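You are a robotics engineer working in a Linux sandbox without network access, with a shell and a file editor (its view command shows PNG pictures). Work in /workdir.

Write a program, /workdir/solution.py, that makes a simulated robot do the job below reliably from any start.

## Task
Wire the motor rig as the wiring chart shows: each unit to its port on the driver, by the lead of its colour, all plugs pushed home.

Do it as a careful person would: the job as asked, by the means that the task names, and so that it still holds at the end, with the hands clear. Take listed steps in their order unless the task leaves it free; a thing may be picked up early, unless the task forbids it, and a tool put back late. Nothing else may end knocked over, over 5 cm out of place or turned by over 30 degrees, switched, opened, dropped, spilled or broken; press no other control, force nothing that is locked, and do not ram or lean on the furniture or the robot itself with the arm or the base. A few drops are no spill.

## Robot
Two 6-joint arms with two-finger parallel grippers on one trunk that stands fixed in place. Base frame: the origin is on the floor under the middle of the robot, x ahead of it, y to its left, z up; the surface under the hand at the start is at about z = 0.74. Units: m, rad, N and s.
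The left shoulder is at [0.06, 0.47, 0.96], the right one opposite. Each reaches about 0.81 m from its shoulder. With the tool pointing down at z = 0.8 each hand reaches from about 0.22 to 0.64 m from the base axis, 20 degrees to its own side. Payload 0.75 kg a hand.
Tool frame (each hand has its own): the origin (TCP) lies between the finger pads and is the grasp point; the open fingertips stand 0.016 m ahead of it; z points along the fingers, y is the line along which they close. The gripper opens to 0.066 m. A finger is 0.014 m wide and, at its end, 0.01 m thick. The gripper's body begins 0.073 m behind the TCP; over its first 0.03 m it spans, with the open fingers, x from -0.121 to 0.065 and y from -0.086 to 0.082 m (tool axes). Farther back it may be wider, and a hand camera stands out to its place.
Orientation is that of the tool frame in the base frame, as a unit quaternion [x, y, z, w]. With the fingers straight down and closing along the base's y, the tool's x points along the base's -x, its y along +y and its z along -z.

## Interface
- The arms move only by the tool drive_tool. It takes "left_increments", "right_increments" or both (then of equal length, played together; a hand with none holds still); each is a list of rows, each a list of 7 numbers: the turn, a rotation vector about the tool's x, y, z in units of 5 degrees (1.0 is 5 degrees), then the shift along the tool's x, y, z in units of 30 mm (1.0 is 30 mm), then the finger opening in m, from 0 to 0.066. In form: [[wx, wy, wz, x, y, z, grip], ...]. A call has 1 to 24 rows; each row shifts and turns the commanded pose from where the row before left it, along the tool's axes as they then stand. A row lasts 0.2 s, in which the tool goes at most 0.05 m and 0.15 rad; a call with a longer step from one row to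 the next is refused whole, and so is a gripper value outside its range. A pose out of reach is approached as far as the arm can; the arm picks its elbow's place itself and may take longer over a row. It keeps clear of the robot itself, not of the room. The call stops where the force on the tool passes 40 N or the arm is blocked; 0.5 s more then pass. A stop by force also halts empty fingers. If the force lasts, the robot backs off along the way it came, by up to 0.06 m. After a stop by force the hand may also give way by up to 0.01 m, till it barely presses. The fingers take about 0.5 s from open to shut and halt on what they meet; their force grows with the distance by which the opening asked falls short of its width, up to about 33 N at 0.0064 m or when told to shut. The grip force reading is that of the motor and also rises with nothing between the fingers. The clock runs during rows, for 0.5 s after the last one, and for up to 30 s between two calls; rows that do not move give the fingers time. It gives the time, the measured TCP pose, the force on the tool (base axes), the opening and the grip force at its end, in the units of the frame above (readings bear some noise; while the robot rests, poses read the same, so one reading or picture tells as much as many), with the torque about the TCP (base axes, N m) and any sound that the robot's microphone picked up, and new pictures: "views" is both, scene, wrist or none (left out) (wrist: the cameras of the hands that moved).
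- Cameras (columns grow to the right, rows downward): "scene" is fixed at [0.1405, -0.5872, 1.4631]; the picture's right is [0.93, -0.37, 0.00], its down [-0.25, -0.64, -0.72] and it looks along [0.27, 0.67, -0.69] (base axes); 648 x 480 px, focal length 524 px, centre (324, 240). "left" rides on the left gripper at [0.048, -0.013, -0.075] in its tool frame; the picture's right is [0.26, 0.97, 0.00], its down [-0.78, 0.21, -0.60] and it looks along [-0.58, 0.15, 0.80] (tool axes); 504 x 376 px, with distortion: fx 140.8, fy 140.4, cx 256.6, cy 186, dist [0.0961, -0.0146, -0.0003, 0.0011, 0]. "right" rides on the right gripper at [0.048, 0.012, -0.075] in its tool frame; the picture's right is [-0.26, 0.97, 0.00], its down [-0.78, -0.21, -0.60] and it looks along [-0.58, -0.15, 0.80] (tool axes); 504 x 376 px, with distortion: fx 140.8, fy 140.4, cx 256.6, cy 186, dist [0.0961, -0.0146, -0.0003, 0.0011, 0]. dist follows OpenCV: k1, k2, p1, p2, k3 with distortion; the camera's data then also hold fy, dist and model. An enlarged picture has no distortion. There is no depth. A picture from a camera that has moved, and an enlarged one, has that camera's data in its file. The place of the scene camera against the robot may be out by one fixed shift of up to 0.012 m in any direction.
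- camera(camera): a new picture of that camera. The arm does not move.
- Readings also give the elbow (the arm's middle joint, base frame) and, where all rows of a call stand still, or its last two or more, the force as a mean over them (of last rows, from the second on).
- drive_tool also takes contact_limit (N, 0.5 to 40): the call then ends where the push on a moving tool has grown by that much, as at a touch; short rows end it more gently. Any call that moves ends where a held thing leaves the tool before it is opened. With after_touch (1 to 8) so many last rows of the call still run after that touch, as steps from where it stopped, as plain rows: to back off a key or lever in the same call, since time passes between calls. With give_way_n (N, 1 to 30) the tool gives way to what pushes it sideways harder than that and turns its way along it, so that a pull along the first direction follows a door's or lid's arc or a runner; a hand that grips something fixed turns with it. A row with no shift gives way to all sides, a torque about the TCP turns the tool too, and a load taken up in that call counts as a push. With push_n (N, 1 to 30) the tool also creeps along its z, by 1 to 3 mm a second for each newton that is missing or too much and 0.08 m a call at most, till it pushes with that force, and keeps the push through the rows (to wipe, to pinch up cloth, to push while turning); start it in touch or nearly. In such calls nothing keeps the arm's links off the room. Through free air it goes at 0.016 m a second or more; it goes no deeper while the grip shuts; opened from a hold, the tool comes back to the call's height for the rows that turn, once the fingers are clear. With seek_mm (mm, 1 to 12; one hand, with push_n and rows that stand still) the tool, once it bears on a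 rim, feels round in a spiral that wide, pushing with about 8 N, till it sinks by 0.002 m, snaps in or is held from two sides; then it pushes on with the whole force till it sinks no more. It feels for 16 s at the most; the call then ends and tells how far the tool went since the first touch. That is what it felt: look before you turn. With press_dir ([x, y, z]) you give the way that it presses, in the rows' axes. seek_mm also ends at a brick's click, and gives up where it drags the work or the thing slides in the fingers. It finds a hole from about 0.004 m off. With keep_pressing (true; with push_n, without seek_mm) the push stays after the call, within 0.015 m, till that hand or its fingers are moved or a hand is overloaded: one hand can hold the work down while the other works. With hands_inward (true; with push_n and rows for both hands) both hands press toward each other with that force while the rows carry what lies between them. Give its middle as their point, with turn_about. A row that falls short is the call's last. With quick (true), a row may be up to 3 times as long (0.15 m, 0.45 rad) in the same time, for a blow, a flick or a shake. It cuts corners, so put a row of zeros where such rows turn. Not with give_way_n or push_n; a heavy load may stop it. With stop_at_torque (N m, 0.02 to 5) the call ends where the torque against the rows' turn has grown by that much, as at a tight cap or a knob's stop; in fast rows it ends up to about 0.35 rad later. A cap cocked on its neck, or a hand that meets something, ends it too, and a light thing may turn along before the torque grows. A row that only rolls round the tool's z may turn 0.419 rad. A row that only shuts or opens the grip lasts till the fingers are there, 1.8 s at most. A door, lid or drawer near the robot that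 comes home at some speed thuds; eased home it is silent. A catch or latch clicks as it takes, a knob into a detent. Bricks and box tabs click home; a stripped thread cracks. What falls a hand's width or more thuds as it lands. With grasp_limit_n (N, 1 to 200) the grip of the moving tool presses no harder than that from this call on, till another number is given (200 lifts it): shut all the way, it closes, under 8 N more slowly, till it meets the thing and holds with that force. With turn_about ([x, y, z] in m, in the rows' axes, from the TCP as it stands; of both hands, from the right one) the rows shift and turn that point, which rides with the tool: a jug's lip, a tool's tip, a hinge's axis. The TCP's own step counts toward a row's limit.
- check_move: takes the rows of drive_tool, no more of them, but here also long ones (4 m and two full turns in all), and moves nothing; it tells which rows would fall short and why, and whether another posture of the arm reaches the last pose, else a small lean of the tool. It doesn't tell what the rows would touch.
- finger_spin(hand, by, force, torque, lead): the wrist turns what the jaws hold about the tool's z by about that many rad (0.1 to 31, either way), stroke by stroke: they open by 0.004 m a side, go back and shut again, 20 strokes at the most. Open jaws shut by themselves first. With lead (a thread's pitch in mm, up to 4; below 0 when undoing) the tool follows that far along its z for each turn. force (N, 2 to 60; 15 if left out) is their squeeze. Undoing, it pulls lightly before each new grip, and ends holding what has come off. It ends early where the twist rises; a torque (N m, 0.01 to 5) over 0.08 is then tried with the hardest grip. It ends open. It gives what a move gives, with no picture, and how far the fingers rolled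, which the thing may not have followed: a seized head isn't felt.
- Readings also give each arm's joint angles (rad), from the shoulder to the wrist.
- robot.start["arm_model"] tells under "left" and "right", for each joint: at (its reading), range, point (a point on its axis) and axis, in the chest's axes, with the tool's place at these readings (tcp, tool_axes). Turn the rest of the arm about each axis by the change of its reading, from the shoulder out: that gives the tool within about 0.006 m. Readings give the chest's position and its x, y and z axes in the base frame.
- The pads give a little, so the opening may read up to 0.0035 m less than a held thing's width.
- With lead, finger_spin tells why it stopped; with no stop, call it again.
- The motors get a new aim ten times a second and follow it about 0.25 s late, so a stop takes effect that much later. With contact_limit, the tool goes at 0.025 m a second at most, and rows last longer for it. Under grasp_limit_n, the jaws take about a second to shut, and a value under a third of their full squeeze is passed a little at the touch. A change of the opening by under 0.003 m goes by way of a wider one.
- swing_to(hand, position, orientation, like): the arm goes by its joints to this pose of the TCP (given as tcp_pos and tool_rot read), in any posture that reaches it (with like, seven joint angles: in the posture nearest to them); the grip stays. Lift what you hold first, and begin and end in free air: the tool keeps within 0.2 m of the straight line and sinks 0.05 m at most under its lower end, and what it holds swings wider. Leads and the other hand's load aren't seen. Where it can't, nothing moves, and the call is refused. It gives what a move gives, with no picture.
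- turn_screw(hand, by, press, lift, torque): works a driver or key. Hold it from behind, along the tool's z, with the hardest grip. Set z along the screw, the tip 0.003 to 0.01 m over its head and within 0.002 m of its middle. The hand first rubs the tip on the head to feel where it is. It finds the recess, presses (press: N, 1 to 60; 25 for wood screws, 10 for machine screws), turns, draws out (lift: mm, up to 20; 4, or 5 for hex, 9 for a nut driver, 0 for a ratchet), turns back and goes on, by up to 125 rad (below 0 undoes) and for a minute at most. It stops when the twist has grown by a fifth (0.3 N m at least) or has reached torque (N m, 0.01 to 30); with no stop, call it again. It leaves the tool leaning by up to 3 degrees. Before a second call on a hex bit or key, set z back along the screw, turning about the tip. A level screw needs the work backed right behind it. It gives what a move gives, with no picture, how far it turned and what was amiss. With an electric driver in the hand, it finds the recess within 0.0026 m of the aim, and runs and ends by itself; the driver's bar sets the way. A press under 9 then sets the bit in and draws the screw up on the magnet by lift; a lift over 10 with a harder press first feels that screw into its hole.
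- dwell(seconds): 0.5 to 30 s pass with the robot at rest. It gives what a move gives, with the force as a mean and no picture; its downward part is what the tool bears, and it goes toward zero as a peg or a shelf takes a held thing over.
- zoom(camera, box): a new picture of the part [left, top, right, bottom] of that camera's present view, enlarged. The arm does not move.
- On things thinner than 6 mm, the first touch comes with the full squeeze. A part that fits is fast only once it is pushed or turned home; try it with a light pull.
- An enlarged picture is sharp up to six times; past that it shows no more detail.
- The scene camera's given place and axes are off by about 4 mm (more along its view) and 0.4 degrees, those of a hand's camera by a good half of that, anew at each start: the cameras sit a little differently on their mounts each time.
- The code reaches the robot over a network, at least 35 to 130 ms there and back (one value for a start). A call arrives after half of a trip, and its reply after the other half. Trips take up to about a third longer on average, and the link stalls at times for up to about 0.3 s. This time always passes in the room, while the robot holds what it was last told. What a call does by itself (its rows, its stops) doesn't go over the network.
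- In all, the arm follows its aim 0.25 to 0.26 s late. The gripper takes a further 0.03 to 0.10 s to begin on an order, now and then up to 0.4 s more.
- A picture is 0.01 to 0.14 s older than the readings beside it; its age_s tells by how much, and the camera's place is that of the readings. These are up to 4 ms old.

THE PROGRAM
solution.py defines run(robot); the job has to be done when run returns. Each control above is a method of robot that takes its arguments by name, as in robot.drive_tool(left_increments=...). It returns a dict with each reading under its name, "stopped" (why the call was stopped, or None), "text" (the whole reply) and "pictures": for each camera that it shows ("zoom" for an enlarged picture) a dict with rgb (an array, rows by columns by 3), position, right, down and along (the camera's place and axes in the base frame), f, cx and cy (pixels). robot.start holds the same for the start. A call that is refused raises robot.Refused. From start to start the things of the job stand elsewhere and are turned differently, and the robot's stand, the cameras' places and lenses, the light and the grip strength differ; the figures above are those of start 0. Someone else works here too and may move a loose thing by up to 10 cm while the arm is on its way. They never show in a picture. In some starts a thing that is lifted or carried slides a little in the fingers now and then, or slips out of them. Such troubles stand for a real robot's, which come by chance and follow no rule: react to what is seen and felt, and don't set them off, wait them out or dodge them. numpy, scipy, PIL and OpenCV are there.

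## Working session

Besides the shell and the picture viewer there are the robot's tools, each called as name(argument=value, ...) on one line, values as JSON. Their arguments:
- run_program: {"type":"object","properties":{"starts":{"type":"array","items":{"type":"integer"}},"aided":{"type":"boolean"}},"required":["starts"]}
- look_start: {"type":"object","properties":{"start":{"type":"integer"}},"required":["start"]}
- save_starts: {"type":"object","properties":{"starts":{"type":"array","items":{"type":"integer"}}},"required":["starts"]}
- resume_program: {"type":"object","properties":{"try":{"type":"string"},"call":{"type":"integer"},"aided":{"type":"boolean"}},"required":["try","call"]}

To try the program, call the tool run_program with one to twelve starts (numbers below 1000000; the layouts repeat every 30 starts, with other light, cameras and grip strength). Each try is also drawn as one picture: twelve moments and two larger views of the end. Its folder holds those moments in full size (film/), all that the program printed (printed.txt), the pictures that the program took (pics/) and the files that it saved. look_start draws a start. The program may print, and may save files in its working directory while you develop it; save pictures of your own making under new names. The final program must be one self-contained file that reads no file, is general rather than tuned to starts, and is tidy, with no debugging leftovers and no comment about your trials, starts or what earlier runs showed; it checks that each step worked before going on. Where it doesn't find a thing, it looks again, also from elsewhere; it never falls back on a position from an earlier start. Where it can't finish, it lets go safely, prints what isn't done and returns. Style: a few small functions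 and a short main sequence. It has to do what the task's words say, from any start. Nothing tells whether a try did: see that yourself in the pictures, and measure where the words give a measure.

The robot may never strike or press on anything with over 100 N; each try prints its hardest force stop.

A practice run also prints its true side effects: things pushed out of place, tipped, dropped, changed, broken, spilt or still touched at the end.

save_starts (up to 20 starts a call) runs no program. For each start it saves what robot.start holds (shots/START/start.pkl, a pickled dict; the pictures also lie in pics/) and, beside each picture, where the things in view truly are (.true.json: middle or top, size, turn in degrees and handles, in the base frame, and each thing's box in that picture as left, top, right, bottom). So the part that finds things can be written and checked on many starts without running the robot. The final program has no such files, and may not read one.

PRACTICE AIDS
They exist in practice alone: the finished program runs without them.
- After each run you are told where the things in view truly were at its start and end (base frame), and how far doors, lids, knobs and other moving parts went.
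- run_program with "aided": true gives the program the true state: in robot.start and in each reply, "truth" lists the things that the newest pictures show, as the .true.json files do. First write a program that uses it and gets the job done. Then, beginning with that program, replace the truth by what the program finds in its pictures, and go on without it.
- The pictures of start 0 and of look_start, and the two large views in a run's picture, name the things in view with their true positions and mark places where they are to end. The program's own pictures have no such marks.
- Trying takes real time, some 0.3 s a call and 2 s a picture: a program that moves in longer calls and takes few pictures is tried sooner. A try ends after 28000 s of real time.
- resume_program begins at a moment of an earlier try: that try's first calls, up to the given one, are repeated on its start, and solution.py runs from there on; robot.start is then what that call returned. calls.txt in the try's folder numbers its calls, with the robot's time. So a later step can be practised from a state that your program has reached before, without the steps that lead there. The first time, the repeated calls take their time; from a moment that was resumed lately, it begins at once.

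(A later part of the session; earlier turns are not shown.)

```bash
cd /workdir && cat build.py devlog.py sm.py t_pl.py; ls; free -m; df -h . | tail -1
```

```text
import sys
s=open('/workdir/main.py').read()
if len(sys.argv)>1 and sys.argv[1]=='final':
    s=''.join(l for l in s.splitlines(True) if not l.rstrip().endswith('#D')).replace('#F ','')
else:
    s=s.replace('from devlog import',"import sys; sys.path.insert(0,'/workdir')\nfrom devlog import")
open('/workdir/solution.py','w').write(s)
import cv2, resource, numpy as np, pickle, traceback, os, time, copy, sys
LOG=[]
cv2.setNumThreads(1)
def _f(x):
    if isinstance(x,(np.floating,float)): return '%.4g'%x
    return str(x)
def log(*a): LOG.append(' '.join(_f(x) for x in a))
def mm(v): return np.round(1000*np.asarray(v,float),1).tolist()
def dg(v): return np.round(np.degrees(np.asarray(v,float)),1).tolist()
def desc(T): return '%s yaw %s pitch %s'%(mm(T[:3,3]),dg(np.arctan2(T[1,0],T[0,0])),dg(np.arcsin(T[2,0])))
class Proxy:
    def __init__(s,robot): s._r=robot; s.start=robot.start; s.n=0; s.Refused=robot.Refused
    def __getattr__(s,k):
        f=getattr(s._r,k)
        def g(**kw):
            r=f(**kw); s.n+=1; s.last=r
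            for l in r.get('text','').split('\n'):
                if 'ound' in l or 'heard' in l: log('    TEXT',l)
            return r
        return g
def restore(g,d,n,robot=None):
    st=pickle.load(open(d+'/points.pkl','rb'))[n]
    job=g['Job']([],st['job']['wanted']);job.__dict__.update(st['job']);job.bench=g['Bench']()
    if 'maps' in st:
        job.bench.own={c:np.float32((cv2.imdecode(m,0) if m.ndim==1 else m)/255) for c,m in st['maps'].items()};job.bench.loose={c:[g['Plug'](*p) for p in v] for c,v in st['loose'].items()}
        job.bench.foreign={c:g['others'](job.bench.own,c) for c in job.bench.own}
    for h in st['hands']:
        H=g['Hand'].__new__(g['Hand']);H.heard_pop=False;H.__dict__.update(h);H.robot=robot;H.lens=dict(H.lens,rgb=np.zeros((376,504,1),np.uint8));job.hands.append(H)
    return job
class Dev:
    def __init__(s): s.views=[];s.moves=[];s.points={};s.spots=[];s.cords=[]
    def begin(s,robot):
        s.__init__();LOG.clear();s.robot=Proxy(robot);s.t0=time.time();s.c0=time.process_time();return s.robot
    def resume(s,robot):
        if robot.start['time_s']>1 and os.path.exists('/workdir/resume.txt'):
            d,n=open('/workdir/resume.txt').read().split()
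            robot.n=int(n)
            return restore(s.globals,d,int(n),robot)
    def checkpoint(s,job):
        log('== call',s.robot.n,'t',max(h.time for h in job.hands),'real',round(time.time()-s.t0),'cpu',round(time.process_time()-s.c0),'wired',' '.join(job.wired))
        open('log.txt','w').write('\n'.join(LOG)+'\n')
        hs=[{k:v for k,v in h.__dict__.items() if k!='robot'} for h in job.hands]
        for h in hs: h['lens']={k:v for k,v in h['lens'].items() if k!='rgb'}
        J={k:v for k,v in job.__dict__.items() if k not in('hands','bench')}
        s.points[s.robot.n]=copy.deepcopy(dict(job=J,hands=hs,maps={c:cv2.imencode('.png',np.uint8(255*m))[1] for c,m in job.bench.own.items()},loose={c:[tuple(p) for p in v] for c,v in job.bench.loose.items()}))
    def view(s,hand,v):
        v.marks=[];v.n=s.robot.n;v.hand=hand.name;v.tag=sys._getframe(2).f_code.co_name;v.toolT=hand.tool(v.q);v.time=hand.time;v.opening=hand.opening;v.held=hand.held;s.flush();s.views.append(v)
        log('    look',v.n,v.tag,round(v.f))
    def flush(s):
        if s.views and not isinstance(s.views[-1],dict): s.views[-1]={k:x for k,x in s.views[-1].__dict__.items() if k not in('rgb','colours','fingers')}
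        s.spots=[];s.cords=[]
    def plan(s,job,w,least,first):
        if first: log('  known',' '.join('%s(%.0f,%.0f,%.0f|%.2f)'%(c[0],1e3*p.pose[0,3],1e3*p.pose[1,3],np.degrees(np.arctan2(p.pose[1,0],p.pose[0,0])),p.sure) for c in job.bench.loose for p in job.bench.loose[c]))
        if not w: return log('PLAN none' if first else 'RE none')
        f=lambda T,k=0:'(%.0f,%.0f,%.0f)'%(1e3*T[0,3],1e3*T[1,3],np.degrees(np.arctan2(-T[0,1],T[1,1])))
        log('PLAN' if first else 'RE','%.1f'%w.cost,w.hand.name[0],w.plug.colour,f(w.plug.pose),'s%.2f'%w.plug.sure,'c%.1f'%job.bench.crowding(w.plug.pose,w.plug.colour),'t%.0f'%np.degrees(np.arccos(min(1,-w.grasp[2,2]))),'->',w.socket or ('relay'+f(w.grasp) if w.end is None else 'pull'+f(w.grasp)+f(w.end)))
    def mark(s,v,T): v.marks.append(T)
    def move(s,h,start,q,speed,touching,push,rest,n):
        s.moves.append(dict(hand=h.name,start=start,goal=q,q=h.q,lead=h.lead(),speed=speed,touching=touching,push=push,rest=rest,n=n,tau=-h.chain(h.q)[1].T@np.r_[h.force,h.moment],fr=h.friction.copy(),tag=sys._getframe(2).f_code.co_name))
    def wrap(s,main):
        s.globals=main.__globals__
        def run(robot):
            try: main(robot)
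            except Exception:
                log(traceback.format_exc());print(traceback.format_exc()[-600:])
            finally:
                log('== end call',s.robot.n,'real',round(time.time()-s.t0),'cpu',round(time.process_time()-s.c0),'MB',resource.getrusage(resource.RUSAGE_SELF).ru_maxrss//1000)
                open('log.txt','w').write('\n'.join(LOG)+'\n')
                s.flush();pickle.dump(s.views,open('views.pkl','wb'))
                pickle.dump(s.moves,open('moves.pkl','wb'));pickle.dump(s.points,open('points.pkl','wb'))
                print('real',round(time.time()-s.t0),'setbacks',sum(l.startswith('SETBACK') for l in LOG))
        return run
DEV=Dev()
import sys,glob,re
for d in sorted(glob.glob(f'/workdir/runs/{sys.argv[1]}*'),key=lambda d:int(d.split('start')[-1])):
    try: L=open(d+'/log.txt').read().split('\n')
    except OSError: print(d,'no log');continue
    rigs=[l for l in L if l.startswith('rig') and '[' in l]
    print('#####',d.split('/')[-1],[l[7:] for l in L if l.startswith('== end')],rigs[0][10:24] if rigs else '','wired',len([l for l in L if l.startswith('== call')][-1].split('wired')[1].split()) if any(l.startswith('== call') for l in L) else 0)
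    line='';n='';plan=''
    def flush():
        if line and (len(sys.argv)>2 or re.search('!|pull|relay|none',line)): print(line)
    for l in L:
        if l.startswith('== call'): flush();line=l.split()[2];plan=''
        if l.startswith('PLAN'): line+=l[4:];plan=l
        elif l.startswith('RE'):
            same=l.split()[-1][:5]==plan.split()[-1][:5] and l.split()[2:3]==plan.split()[2:3]
            line=(line[:line.rindex(plan[plan.index(' '):])] if same else line+' |')+l[2:];plan=l
        elif l.startswith('  lined'):
            e=eval(re.search(r'\[.*?\]',l)[0]);line+=' L'+('%s,%s'%tuple(e[1:]) if max(map(abs,e[1:]))>1.5 else '')
        elif l.startswith('  seated'):
            x=float(re.search(r'\[(.*?),',l)[1]);w=l.split();bad=x<-14.7 or float(w[-2])+0.5*float(w[-1])<0.9
            line+=f" !S{w[2]}:{x}/{w[-2]}/{w[-1]}" if bad else 'S'
        elif l.startswith('SETBACK'): line+=' !'+l[8:]
        elif l.startswith('STOPPED'): line+=' !'+l[8:70]
        elif l.startswith('  pulled'): line+=' o'+l.split()[1]
        elif 'heard: pop' in l or 'thud' in l: line+=' !'+l.split()[-1]
        elif l.startswith('  lay aside'): line+=' lay'+l[11:50].split(' pitch')[0]
        elif l.startswith('Traceback'): line+=' !CRASH'
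    flush()
from tv import *
from main import *
import main,devlog,time
col={'red':(255,0,0),'orange':(255,128,0),'yellow':(255,255,0),'green':(0,200,0),'blue':(0,60,255),'white':(255,255,255)}
def draw(job,way,title=''):
    im=np.full(job.bench.places.shape,50.)
    for c,m in job.bench.own.items(): im=im*(1-m[...,None])+m[...,None]*col[c]
    im=cv2.resize(np.uint8(im[::-1,::-1]),None,fx=2,fy=2);o=job.bench.places[-1,-1]
    px=lambda P:np.int32((o-P)[...,1::-1]*1000+1)
    for P in DEV.cords: cv2.polylines(im,[px(P)],False,(255,0,255),1)
    for c in TINTS:
        for p in job.bench.loose[c]: cv2.arrowedLine(im,*map(tuple,px(carry(p.pose,lattice((-14,24),[0]))).tolist()),(0,255,255),1)
    if way:
        for T in (way.grasp,way.end):
            if T is not None: cv2.polylines(im,[px(carry(T,lattice((-7,7),(-10,10),[16])[[0,1,3,2]]))],True,(0,255,0) if T is way.grasp else (255,150,150),2)
    cv2.putText(im,title,(3,295),0,0.5,(255,255,255),1,cv2.LINE_AA);return im
if __name__=='__main__':
  ims=[]
  for a in sys.argv[1:]:
    r,n,last=a.split(':');last=int(last);n=max(k for k in pickle.load(open(rd(r)+'/points.pkl','rb')) if k<=int(n));job=devlog.restore(vars(main),rd(r),n)
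    for v in load(r,lambda d:d['tag'] in('survey','pick','approach') and (n-70 if r<'017' else n)<d['n']<=last).values(): job.note(v)
    DEV.cords=[];devlog.LOG.clear();t=time.time();way=job.plan(TINTS);print(a,round(time.time()-t,1),*devlog.LOG,sep=' ')
    ims.append(draw(job,way,a+' '+devlog.LOG[-1]))
  ims+=[ims[0]*0]*(len(ims)%2)
  cv2.imwrite('v/a.png',np.vstack([np.hstack(ims[i:i+2]) for i in range(0,len(ims),2)])[...,::-1])
__pycache__
an1.py
ba.py
build.py
core.py
dev.py
devlog.py
devrun.py
geo.py
kin.py
main.py
main_013.py
main_016.py
main_017.py
mont.py
obs0.pkl
obs1.pkl
obs_plug.pkl
p.out
pics
plugs.py
runs
shots
sm.py
solution.py
start0
sv.py
t1.py
t_bundle.py
t_col.py
t_col2.py
t_driver.py
t_err.py
t_fr.py
t_fr2.py
t_fr3.py
t_ih.py
t_j.py
t_k.py
t_lay.py
t_loc.py
t_peg.py
t_pl.py
t_plug.py
t_reach.py
t_reg.py
t_shape.py
t_sp.py
t_sp2.py
t_top.py
t_tw.py
t_white.py
tv.py
v
vis.py
               total        used        free      shared  buff/cache   available
Mem:            3991         393        3480          13         364        3598
Swap:              0           0           0
/dev/vda        252G  2.9G   79G   4% /
```

```bash
cd /workdir && sed -n 420,860p main.py
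```

```text
    for name in wired:
        cv2.fillConvexPoly(known, np.int32(outline(view, pose(p=seat(name)), BODY + RELIEF, 1)[2]), 1)
    own = view.colours[colour] * (1 - grown(known - view.fingers, 2))
    covered = grown(np.maximum(known, others(view.colours, colour)), 1) * (1 - own)
    P = grid(np.array([-0.176, view.T[1, 3], PLUG_Z]), 0.002 * Y, 0.002 * X, 150, 85)
    near = (norm(P - view.T[:3, 3], axis=-1) < 3 * view.T[2, 3]) & (np.abs(P[..., 1]) < 0.42)
    solid, plain = (cv2.blur(view.sample(P, image), (5, 5)) for image in (own + 0.75 * covered, own))
    C = P[near & (solid > 0.55) & (plain > 0.25)][:4000]
    if not len(C):
        return []
    bright = np.float32(view.rgb.max(2))
    shade = bright / min(np.average(bright, weights=own), view.wood[0])
    dark = np.maximum(np.clip(2.6 - 4 * shade, 0, 1) * (1 - known), 0.4 * covered) * (1 - own)
    turns = np.array([turn(a * Z) for a in np.arange(0, 360, 10) * DEG])
    score, found = plug_scores(view, C, turns, own, covered, dark), []
    for _ in range(4):
        k, a = np.unravel_index(score.argmax(), score.shape)
        if score[k, a] < 0.35:
            break
        T, share = fit_plug(view, pose(turns[a], C[k]), colour, lying, lattice(range(-6, 7), range(-3, 4)),
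                            lattice([0], (0, 350), range(-240, 241, 80)), hidden)
        both = np.array([T[:3, :3], T[:3, :3] * [-1, -1, 1]])
        looks = plug_scores(view, T[None, :3, 3], both, own, covered, dark)[0]
        log("    spot", colour, desc(T), round(share, 2), looks.round(2))  #D
        if view.sees(carry(T, lattice((-26, 26), [0]))).all():
            found.append(Plug(colour, share * looks.max(), pose(both[looks.argmax()], T[:3, 3])))
            DEV.spots.append((colour, found[-1].pose, share, looks.max()))  #D
        apart = np.abs((C - C[k]) @ turns[a])
        score[(apart[:, 0] < 0.02) & (apart[:, 1] < 0.008)] = 0
    return sorted((plug for plug in found if plug.sure > 0.28), key=lambda plug: -plug.sure)


class Bench:
    """Where the leads' colours and the loose plugs were last seen."""
    places = grid(np.array([-0.15, 0, 0.004]), 0.002 * Y, 0.002 * X, 220, 80)
    beside = lattice(range(-8, 13, 2), (-16, -14, -12, -10, -8, 8, 10, 12, 14, 16))  # where the fingers go
    over = lattice(range(-26, 25, 2), range(-6, 7, 2))

    def __init__(self):
        self.own = {colour: np.zeros(self.places.shape[:2], np.float32) for colour in TINTS}
        self.foreign, self.loose = dict(self.own), {colour: [] for colour in TINTS}

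    def at(self, image, P):
        return read(image, (P - self.places[0, 0])[..., 1::-1] / 0.002)

    def note(self, view, missing, wired):
        """Takes in what a view shows. Of each colour, so many plugs are missing from their sockets."""
        def may_be_there(plug):
            plain = self.at(np.float32(shown), carry(plug.pose, 1.3 * self.over)).min() == 1
            body = carry(plug.pose, lattice(range(-12, 13, 2), (-2, 0, 2)))
            coloured = self.at(self.own[plug.colour], body).mean() > 0.3
            return coloured and not (plain and norm(plug.pose[:3, 3] - view.T[:3, 3]) < 0.18)

        rays = unit(self.places - view.T[:3, 3])
        shown = view.sees(self.places) & (view.sample(self.places, view.fingers) == 0) & (rays[..., 2] < -0.45)
        for colour, known in self.loose.items():
            self.own[colour][shown] = view.sample(self.places, view.colours[colour])[shown]
            seen, plugs = spot_plugs(view, colour, wired) if missing[colour] else [], []
            for plug in seen:  #D
                DEV.mark(view, plug.pose)  #D
            kept = [plug._replace(sure=0.97 * plug.sure) for plug in known if may_be_there(plug)]
            for plug in sorted(seen + kept, key=lambda plug: -plug.sure - 0.3 * any(plug is other for other in seen)):
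                if all(norm(plug.pose[:3, 3] - other.pose[:3, 3]) > 0.013 for other in plugs):
                    plugs.append(plug)
            self.loose[colour] = plugs[:missing[colour]]
        self.foreign = {colour: others(self.own, colour) for colour in TINTS}

    def crowding(self, T, colour, reach=0.03, own=True):
        """A cost for the cords that lie over a plug or a piece of cord at T, or where the fingers would go."""
        over, beside = carry(T, self.over[np.abs(self.over[:, 0]) < reach]), carry(T, self.beside)
        length = self.at(self.foreign[colour], over).sum() + self.at(self.foreign[colour], beside).sum() / 2
        if own:
            length += self.at(self.own[colour], beside) @ (np.abs(self.beside[:, 1]) > 0.011) / 2
        return 2 * np.sqrt(1 + length) - 2

    def trace(self, plug):
        """Follows a plug's cord. Yields its plain parts: the length from the plug, and a pose facing that way."""
        own = blur(self.own[plug.colour], 0.6)
        image = np.maximum(own, 0.45 * grown(self.foreign[plug.colour], 1))
        paths, angles, scores = carry(plug.pose, -0.024 * X)[None, None], np.array([heading(plug.pose)]), np.zeros(1)
        for _ in range(30):
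            parent, bend = np.repeat(np.arange(len(paths)), 9), np.resize([-6, -4, -2, -1, 0, 1, 2, 4, 6], 9 * len(paths))
            angles = angles[parent] + 0.12 * bend
            ends = paths[parent, -1] - 0.005 * np.c_[np.cos(angles), np.sin(angles), 0 * angles]
            scores = scores[parent] + self.at(image, ends) - 0.04 * np.abs(bend) ** 1.5
            best = np.argsort(-scores)[:400]
            paths, angles, scores = np.concatenate([paths[parent], ends[:, None]], 1)[best], angles[best], scores[best]
        path = paths[0] * [1, 1, 0] + PLUG_Z * Z
        DEV.cords.append(paths[0])  #D
        for k in range(4, len(path) - 2, 2):
            if self.at(own, path[k - 1:k + 2]).mean() > 0.5 and self.at(image, path[:k]).mean() > 0.45:
                dx, dy, _ = path[k - 2] - path[k + 2]
                yield 0.024 + 0.005 * k, pose(turn(np.arctan2(dy, dx) * Z), path[k])

    def pieces(self, plug):
        """Yields, as trace does, any straight pieces of a plug's cord that are far enough out to lie on the bench."""
        C = self.places[(self.own[plug.colour] > 0.6) & (self.places[..., 0] < -0.07)] + 0.002 * Z
        turns = np.array([turn(a * Z) for a in np.arange(0, 180, 12) * DEG])
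        while len(C):
            P = C[:, None, None] + lattice(range(-10, 11, 2), [0]) @ turns.swapaxes(1, 2)
            score = self.at(blur(self.own[plug.colour], 0.8), P).mean(2)
            k, a = np.unravel_index(score.argmax(), score.shape)
            if score[k, a] < 0.5:
                break
            way = plug.pose[:3, 3] - C[k]
            yield norm(way), pose(turns[a] @ turn(np.pi * (turns[a, :, 0] @ way < 0) * Z), C[k])
            C = C[norm(C - C[k], axis=1) > 0.015]


# ---------------------------------------------------------------- the arms

class Arm:
    """An arm's model, with the joint offsets, camera mount and place of the rig that its pictures show."""

    def __init__(self, start, name):
        self.name, self.side = name, 1 if name == "left" else -1
        model, chest = start["arm_model"][name], np.array(start["chest position"])
        self.at, self.limits, points, axes = (np.array(model[k])[JOINTS] for k in ("at", "range", "point", "axis"))
        self.points, self.axes = points + chest, unit(axes)
        self.zero = pose(Rotation.from_matrix(np.transpose(model["tool_axes"])).as_matrix(), model["tcp"] + chest)
        self.lens = start["pictures"][name]
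        self.take(start)
        self.mount = inv(self.read) @ camera_pose(self.lens)
        # six joint offsets, six errors of the camera's mount, the rig's place and yaw in the base frame
        self.fix = np.r_[np.zeros(12), 0.5, -0.04, 0.74, 0]
        self.doubt = np.diag(np.r_[np.array([0.6, 0.6, 0.8, 2.5, 2.5, 2.5]) * DEG,
                                   [0.002] * 3, [0.3 * DEG] * 3, 0.2, 0.2, 0.003, 1 * DEG] ** 2)
        self.seen_at = self.q

    def take(self, reply):
        rot, pos, angles, opening = (reply[f"{self.name}_{k}"] for k in ("tool_rot", "tcp_pos", "joint angles", "opening"))
        self.read, self.opening = pose(Rotation.from_quat(rot).as_matrix(), pos), opening
        self.q = self.solve(self.read, np.array(angles)[JOINTS])[0]
        self.force, self.moment, self.time = reply[f"{self.name}_ft_force"], reply[f"{self.name}_moment"], reply["time_s"]  #D

    def chain(self, q):
        """The tool's pose in the base frame at these joint angles, and the Jacobian."""
        T, points, axes = np.eye(4), [], []
        for point, axis, angle in zip(self.points, self.axes, q - self.at):
            points.append(carry(T, point))
            axes.append(T[:3, :3] @ axis)
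            R = turn(axis * angle)
            T = T @ pose(R, point - R @ point)
        T = T @ self.zero
        return T, np.vstack([np.cross(axes, T[:3, 3] - points).T, np.transpose(axes)])

    def solve(self, T, q):
        """The joint angles near q that put the tool at T (base frame), and whether they do."""
        for _ in range(25):
            now, J = self.chain(q)
            miss = offset(now, T)
            if norm(miss) < 1e-6:
                return q, True
            step = J.T @ np.linalg.solve(J @ J.T + 1e-6 * np.eye(6), miss)
            q = q + step / max(1, np.abs(step).max() / 0.4)
        return q, False

    def rig(self, fix=None):
        fix = self.fix if fix is None else fix
        return pose(turn(fix[15] * Z), fix[12:15])

    def tool(self, q=None, fix=None):
        """Where the tool truly is, in the rig's frame."""
        q, fix = self.q if q is None else q, self.fix if fix is None else fix
        return inv(self.rig(fix)) @ self.chain(q + fix[:6])[0]

    def eye(self, q=None, fix=None):
        return self.tool(q, fix) @ nudge(self.mount, (self.fix if fix is None else fix)[6:12])

    def joints_for(self, T, q):
        return self.solve(self.rig() @ T, q + self.fix[:6])[0] - self.fix[:6]

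    def wrist(self, T):
        """The way from the shoulder to the wrist with the tool at T, in the base frame."""
        return backed(self.rig() @ T, norm(self.zero[:3, 3] - self.points[4]))[:3, 3] - self.points[1]

    def strain(self, T):
        """A cost for working with the arm nearly straight."""
        return max(norm(self.wrist(T)) - 0.54, 0) / 0.04

    def posture(self, T):
        """Joint angles for T with the elbow up and the wrist bent down, clear of all limits; else None."""
        way, T = self.wrist(T), self.rig() @ T
        if not 0.2 < norm(way) < 0.588:
            return None
        bearing = np.arctan2(way[1], way[0])
        roll = (bearing - np.arctan2(T[0, 1], -T[1, 1]) + 2 * np.pi) % (2 * np.pi) - np.pi
        q, solved = self.solve(T, np.array([bearing, 0.5, 1.5, 0, 0.9, roll]))
        q = q - self.fix[:6]
        q[5] = (q[5] + np.pi) % (2 * np.pi) - np.pi
        inside = np.all((q > self.limits[:, 0] + 0.06) & (q < self.limits[:, 1] - 0.06))
        return q if solved and inside and abs(q[3]) < 1.3 and q[4] > 0.2 else None

    def register(self, view, reaches=None, least=2):
        """Corrects the model by the marks in a view (a Kalman step). Tells whether enough of them fitted."""
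        def misses(step):
            T = self.eye(view.q, self.fix + root @ step)
            D = rays @ T[:3, :3].T
            return (T[:3, 3] - D * T[0, 3] / D[:, :1] - P)[:, 1:] * weights

        drift = 0.1 + min(np.abs(view.q - self.seen_at).max() / 0.5, 1)
        root = np.linalg.cholesky(self.doubt + np.diag(np.r_[[0.06] * 3, [0.25] * 3, [0] * 10] ** 2 * DEG ** 2 * drift))
        if reaches is None:
            P = np.array([0, view.T[1, 3], SOCKET_Z])
            spread = norm([carry(self.eye(view.q, self.fix + d) @ inv(view.T), P) - P for d in root.T])
            widest = np.clip(3 * spread, 0.005, 0.018)
            reaches = [widest] + [r for r in (0.006, 0.0025) if r < 0.7 * widest]
        step, good = np.zeros(16), 0
        for reach in reaches:
            marks, good = match_marks(view, reach), 0
            if sum(m[0] != "edge" for m in marks) < least:
                break
            kinds, P, rays, weights = map(np.array, zip(*marks))
            for k in range(8):
                miss = misses(step).ravel()
                J = np.array([misses(step + 1e-4 * e).ravel() - miss for e in np.eye(16)]).T / 1e-4
                trust = 1 / (1 + (miss / (max(1.5, reach / 0.002) * max(1, 4 - k))) ** 2)
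                H = J.T @ (J * trust[:, None]) + np.eye(16)
                step = step - np.linalg.solve(H, J.T @ (trust * miss) + step)
            view.T = self.eye(view.q, self.fix + root @ step)
            good = np.sum((kinds != "edge") & (np.abs(misses(step)).max(1) < 3))
        before = self.tool(view.q)  #D
        if good >= least:
            self.fix, self.doubt, self.seen_at = self.fix + root @ step, root @ inv(H) @ root.T, view.q
        view.T = self.eye(view.q)
        e = offset(before, self.tool(view.q))  #D
        log("    register", good, [sum(m[0] == k for m in marks) for k in ("socket", "label", "edge")], mm(reaches[0]), "moved", mm(e[:3]), dg(e[3:]), "chi", round(norm(step), 1))  #D
        return good >= least


class Hand(Arm):
    """Moves an arm and takes its pictures."""

    def __init__(self, robot, name):
        super().__init__(robot.start, name)
        self.robot, self.aim, self.grip = robot, self.read, WIDE
        self.friction, self.wood = FRICTION.copy(), np.ones(3)
        self.held = None  # the pose, in the tool's frame, of the plug in the fingers
        self.heard_pop = False  # the sound of a plug that comes out of its socket

    def send(self, aims, rest, **options):
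        """Plays a path of commanded poses (base frame), then some rows at rest."""
        rows = []
        for aim in aims:
            way, start = offset(self.aim, aim), self.aim
            n = int(max(norm(way[:3]) / 0.048, norm(way[3:]) / 0.145)) + 1
            for k in range(1, n + 1):
                aim = nudge(start, way * k / n)
                step, self.aim = offset(np.eye(4), inv(self.aim) @ aim), aim
                rows.append([*(step[3:] / (5 * DEG)), *(step[:3] / 0.03), self.grip])
        rows = np.array(rows + [[0] * 6 + [self.grip]] * rest, float).tolist()
        for k in range(0, len(rows), 24):
            try:
                reply = self.robot.drive_tool(**{f"{self.name}_increments": rows[k:k + 24]}, **options)
            except self.robot.Refused as refusal:
                self.aim = self.read
                raise Setback(f"a move was refused: {refusal}")
            self.take(reply)
            self.heard_pop |= "heard: pop" in reply["text"]
            if reply["stopped"]:
                log("STOPPED", reply["stopped"], self.force)  #D
                self.aim = self.read
                raise Setback(f"the {self.name} arm was stopped")

    def lead(self):
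        return self.solve(self.aim, self.q)[0] - self.q

    def move(self, T, pace=0.035, rest=1, touching=False, push=0):
        """Takes the tool straight to T. The aim leads each joint by its friction, and by what it takes
        to push that many newtons along X."""
        start, goal = self.q, self.posture(T)
        if goal is None:
            goal = self.joints_for(T, start)
            if norm(offset(self.tool(goal), T)) > 1e-4 or np.abs(goal - start).max() > 1:
                raise Setback(f"out of the {self.name} arm's reach")
        here = self.tool()[:3, 3]
        n = int(max(norm(T[:3, 3] - here) / pace, np.abs(goal - start).max() / 0.11)) + 1
        q, lead, aims = start, self.lead(), []
        for part in np.arange(1, n + 1) / n:
            between = start + part * (goal - start)
            q_next = self.joints_for(pose(self.tool(between)[:3, :3], here + part * (T[:3, 3] - here)), between)
            q_next = q_next if np.abs(q_next - between).max() < 0.5 else between
            speed, q = (q_next - q) * n, q_next
            middle, band = self.friction.mean(0), 0.35 * np.diff(self.friction, axis=0)[0]
            lead = np.where(speed > 0.001, self.friction[1],
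                            np.where(speed < -0.001, self.friction[0], np.clip(lead, middle - band, middle + band)))
            strain = self.chain(q)[1][:3].T @ self.rig()[:3, 0] * push / STIFFNESS
            aims.append(self.chain(q + lead + strain)[0])
        self.send(aims, rest)
        if rest and not touching:
            self.learn(speed)
        e = offset(self.tool(), T)  #D
        log("    move", self.name[0], mm(T[:3, 3] - here), "to", mm(T[:3, 3]), "left", mm(e[:3]), dg(e[3:]), "F", self.force)  #D
        DEV.move(self, start, q, speed, touching, push, rest, n)  #D

    def learn(self, speed):
        """The true aim strays from the reckoned one. After a free move, the joints' lag shows how far."""
        lead, way = self.lead(), np.array([speed < -0.003, speed > 0.003])
        due = np.where(way.any(0), (way * self.friction).sum(0), np.clip(lead, *self.friction))
        excess = np.clip(lead - due, -0.015, 0.015)
        self.aim = self.chain(self.q + lead - 0.55 * excess)[0]
        self.friction = np.clip(self.friction + 0.08 * way * excess, *np.sort([0.5 * FRICTION, 1.6 * FRICTION], axis=0))

    def relax(self):
        """Takes the pressure off whatever the tool bears on."""
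        self.send([self.chain(self.q + self.friction.mean(0))[0]], 1)

    def go(self, T, within=0.01):
        """Moves to T and comes to rest there."""
        for _ in range(4):
            self.move(T, rest=2)
            if norm(offset(self.tool(), T)[:3]) < within:
                return
        raise Setback(f"the {self.name} hand did not get there")

    def fingers(self, opening, squeeze=200):
        self.grip = opening
        self.send([], 2, grasp_limit_n=squeeze)

    def look(self, points):
        """An enlarged picture of the part of the room that holds these points."""
        Q = carry(inv(self.eye()), np.reshape(points, (-1, 3)))
        xy = np.clip(Q[:, :2] / np.maximum(Q[:, 2:], 1e-3), -1.7, 1.7)
        r2, (k1, k2) = np.minimum((xy ** 2).sum(1, keepdims=True), 3), self.lens["dist"][:2]
        uv = xy * (1 + k1 * r2 + k2 * r2 ** 2) * self.lens["f"] + [self.lens["cx"], self.lens["cy"]]
        size = np.array(self.lens["rgb"].shape[1::-1])
        box = np.r_[np.clip(uv.min(0), 0, size - 40), np.clip(uv.max(0), 40, size)]
        pic = self.robot.zoom(camera=self.name, box=box.tolist())["pictures"]["zoom"]
        q = self.solve(camera_pose(pic) @ inv(self.mount), self.q)[0]
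        view = View(pic, self, q)
        DEV.view(self, view)  #D
        return view

    def reaches(self, T):
        """Whether the hand gets down to T and away again, without coming near the robot's trunk."""
        return (self.rig() @ T)[0, 3] > 0.235 and all(self.posture(P) is not None for P in (T, backed(T, 0.085)))

    def hovers_over(self, T):
        gap = offset(self.tool(), backed(T, HOVER))
        return norm(gap[:3]) < 0.025 and norm(gap[3:]) < 0.45

    def middle(self):
        """The y of the robot's middle."""
        return inv(self.rig())[1, 3]

    def rise(self, height=0.12):
        T = self.tool()
        if T[2, 3] < height - 0.02:
            self.move(shifted(T, [min(0, -0.04 - T[0, 3]) / 2, 0, height - T[2, 3]]), rest=0)

    def park(self):
        T = pose(leaning(0), [-0.16, self.middle() + 0.34 * self.side, 0.27])
        if norm(offset(self.tool(), T)) > 0.06:
            self.rise()
            self.go(T, 0.03)


# ---------------------------------------------------------------- planning

def gripper_points():
    """Points on the fingers, the rail and both cameras, in the tool's frame."""
    fingers = [lattice((-7 - 17 * k, 0, 7 + 17 * k), [s * y for s in (-1, 1) for y in (11, 18 + 20 * k)], [16 - 70 * k])
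               for k in np.linspace(0, 1, 7)]
    return np.vstack(fingers + [lattice((-26, 0, 26), (-86, -65, -45, 45, 65, 86), [-73]), lattice((-38, 38), (-30, 30), [-73]),
                                lattice((40, 65), (-27, 27), (-60, -85)), lattice((-121, -100, -80), (-25, 0, 25), (-90, -135))])


GRIPPER = gripper_points()


def clearance(P, opening):
    """How far points in the tool's frame lie outside the wedge that the fingers span."""
    x, y, z = np.moveaxis(P, -1, 0)
    k = (0.016 - z) / 0.07
    return np.max([np.abs(x) - 0.007 - 0.017 * k, np.abs(y) - opening / 2 - 0.01 - 0.017 * k, z - 0.016], axis=0)


def risk(T, wired, opening=AJAR):
    """What speaks against the tool standing at T: infinite where it would strike the rig or a plug in it."""
    x, y, z = carry(T, GRIPPER).T
    top = np.where(x < 0.008, TOP_Z + 0.005, np.where(np.abs(y) < 0.14, 0.088, 0.114))
    if np.any((np.abs(y) < 0.36) & (x > -0.003) & (z < top) | (x > 0.108)):
        return np.inf
    cost = 8 * np.any((y > 0.41) & (z < 0.1))  # the bench to the left of the rig is in other use
    for name in wired:
        gaps = clearance(carry(inv(T), SOCKETS[name] - np.arange(0.004, 0.06, 0.008)[:, None] * X), opening)
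        cost += np.inf if min(gaps[:4].min() - 0.009, gaps[4] - 0.005) < 0 else 2 * (gaps[4:].min() < 0.004)
    return cost


def grasp_pose(plug, tilt, yaw):
    """The tool's pose with the fingers' ends either side of a plug, down on the bench."""
    R = leaning(tilt, yaw)
    return pose(R, plug[:3, 3] - R[:, 2] * (0.016 - (PLUG_Z - 0.0005) / np.cos(tilt)))


def holding(grip, place, yaw=0.0, roll=0.0):
    """The tool's pose that holds a plug (at grip in the tool's frame) level, with its middle at place."""
    axis = grip[:3, 0]
    R = leaning(np.arctan(axis[2] / -axis[0]), np.pi * (axis[0] > 0))
    R = turn(yaw * Z) @ turn(roll * X) @ turn(np.cross(R @ axis, X)) @ R
    return pose(R, place - R @ grip[:3, 3])


def seat(name):
    """The place of a plug that is home in this socket."""
    return SOCKETS[name] - SHOULDER * X


def roll_for(hand, grip, name):
    """The least roll about the plug with which the hand reaches a socket, or None."""
    if grip[0, 0] < 0 and 13 * DEG < np.arcsin(grip[2, 0]) < 42 * DEG:
        for roll in -hand.side * np.array([0, 6, 12, 18]) * DEG:
            ends = (holding(grip, seat(name) + d, 0, roll) for d in ([0.003, 0, 0], [-0.015, 0, 0.05], [-0.035, 0, 0]))
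            if all(hand.posture(T) is not None for T in ends):
                return roll


def opening_for(T, plug):
    return AJAR + 0.024 * abs(T[:3, 1] @ plug[:3, 0])


def grasps(hand, plug, wired, tilts, twists):
    """The ways in which a hand can take a plug off the bench: (cost, tool pose, the plug's pose once gripped).
    Twisted fingers turn the plug as they shut; at a twist of 180 degrees they hold it back to front."""
    for tilt, twist in product(tilts, twists):
        T = grasp_pose(plug, tilt * DEG, heading(plug) + twist * DEG)
        askew = (twist + 90) % 180 - 90
        cost = risk(T, wired, opening_for(T, plug)) + abs(tilt - 25) / 20 + abs(askew) / 15 + (twist != askew)
        if cost < np.inf and hand.reaches(T):
            yield cost + hand.strain(T), T, gripped(T, plug)


def gripped(T, plug):
    """The pose, in the tool's frame, that a plug takes when the fingers shut on it."""
    place, axis = (inv(T) @ plug)[:3, 3] * [1, 0, 1], unit(T[:3, :3].T @ plug[:3, 0] * [1, 0, 1])
    return pose(np.c_[axis, Y, np.cross(axis, Y)], place)


USUAL_GRIP = gripped(grasp_pose(np.eye(4), 25 * DEG, 0), np.eye(4))
```

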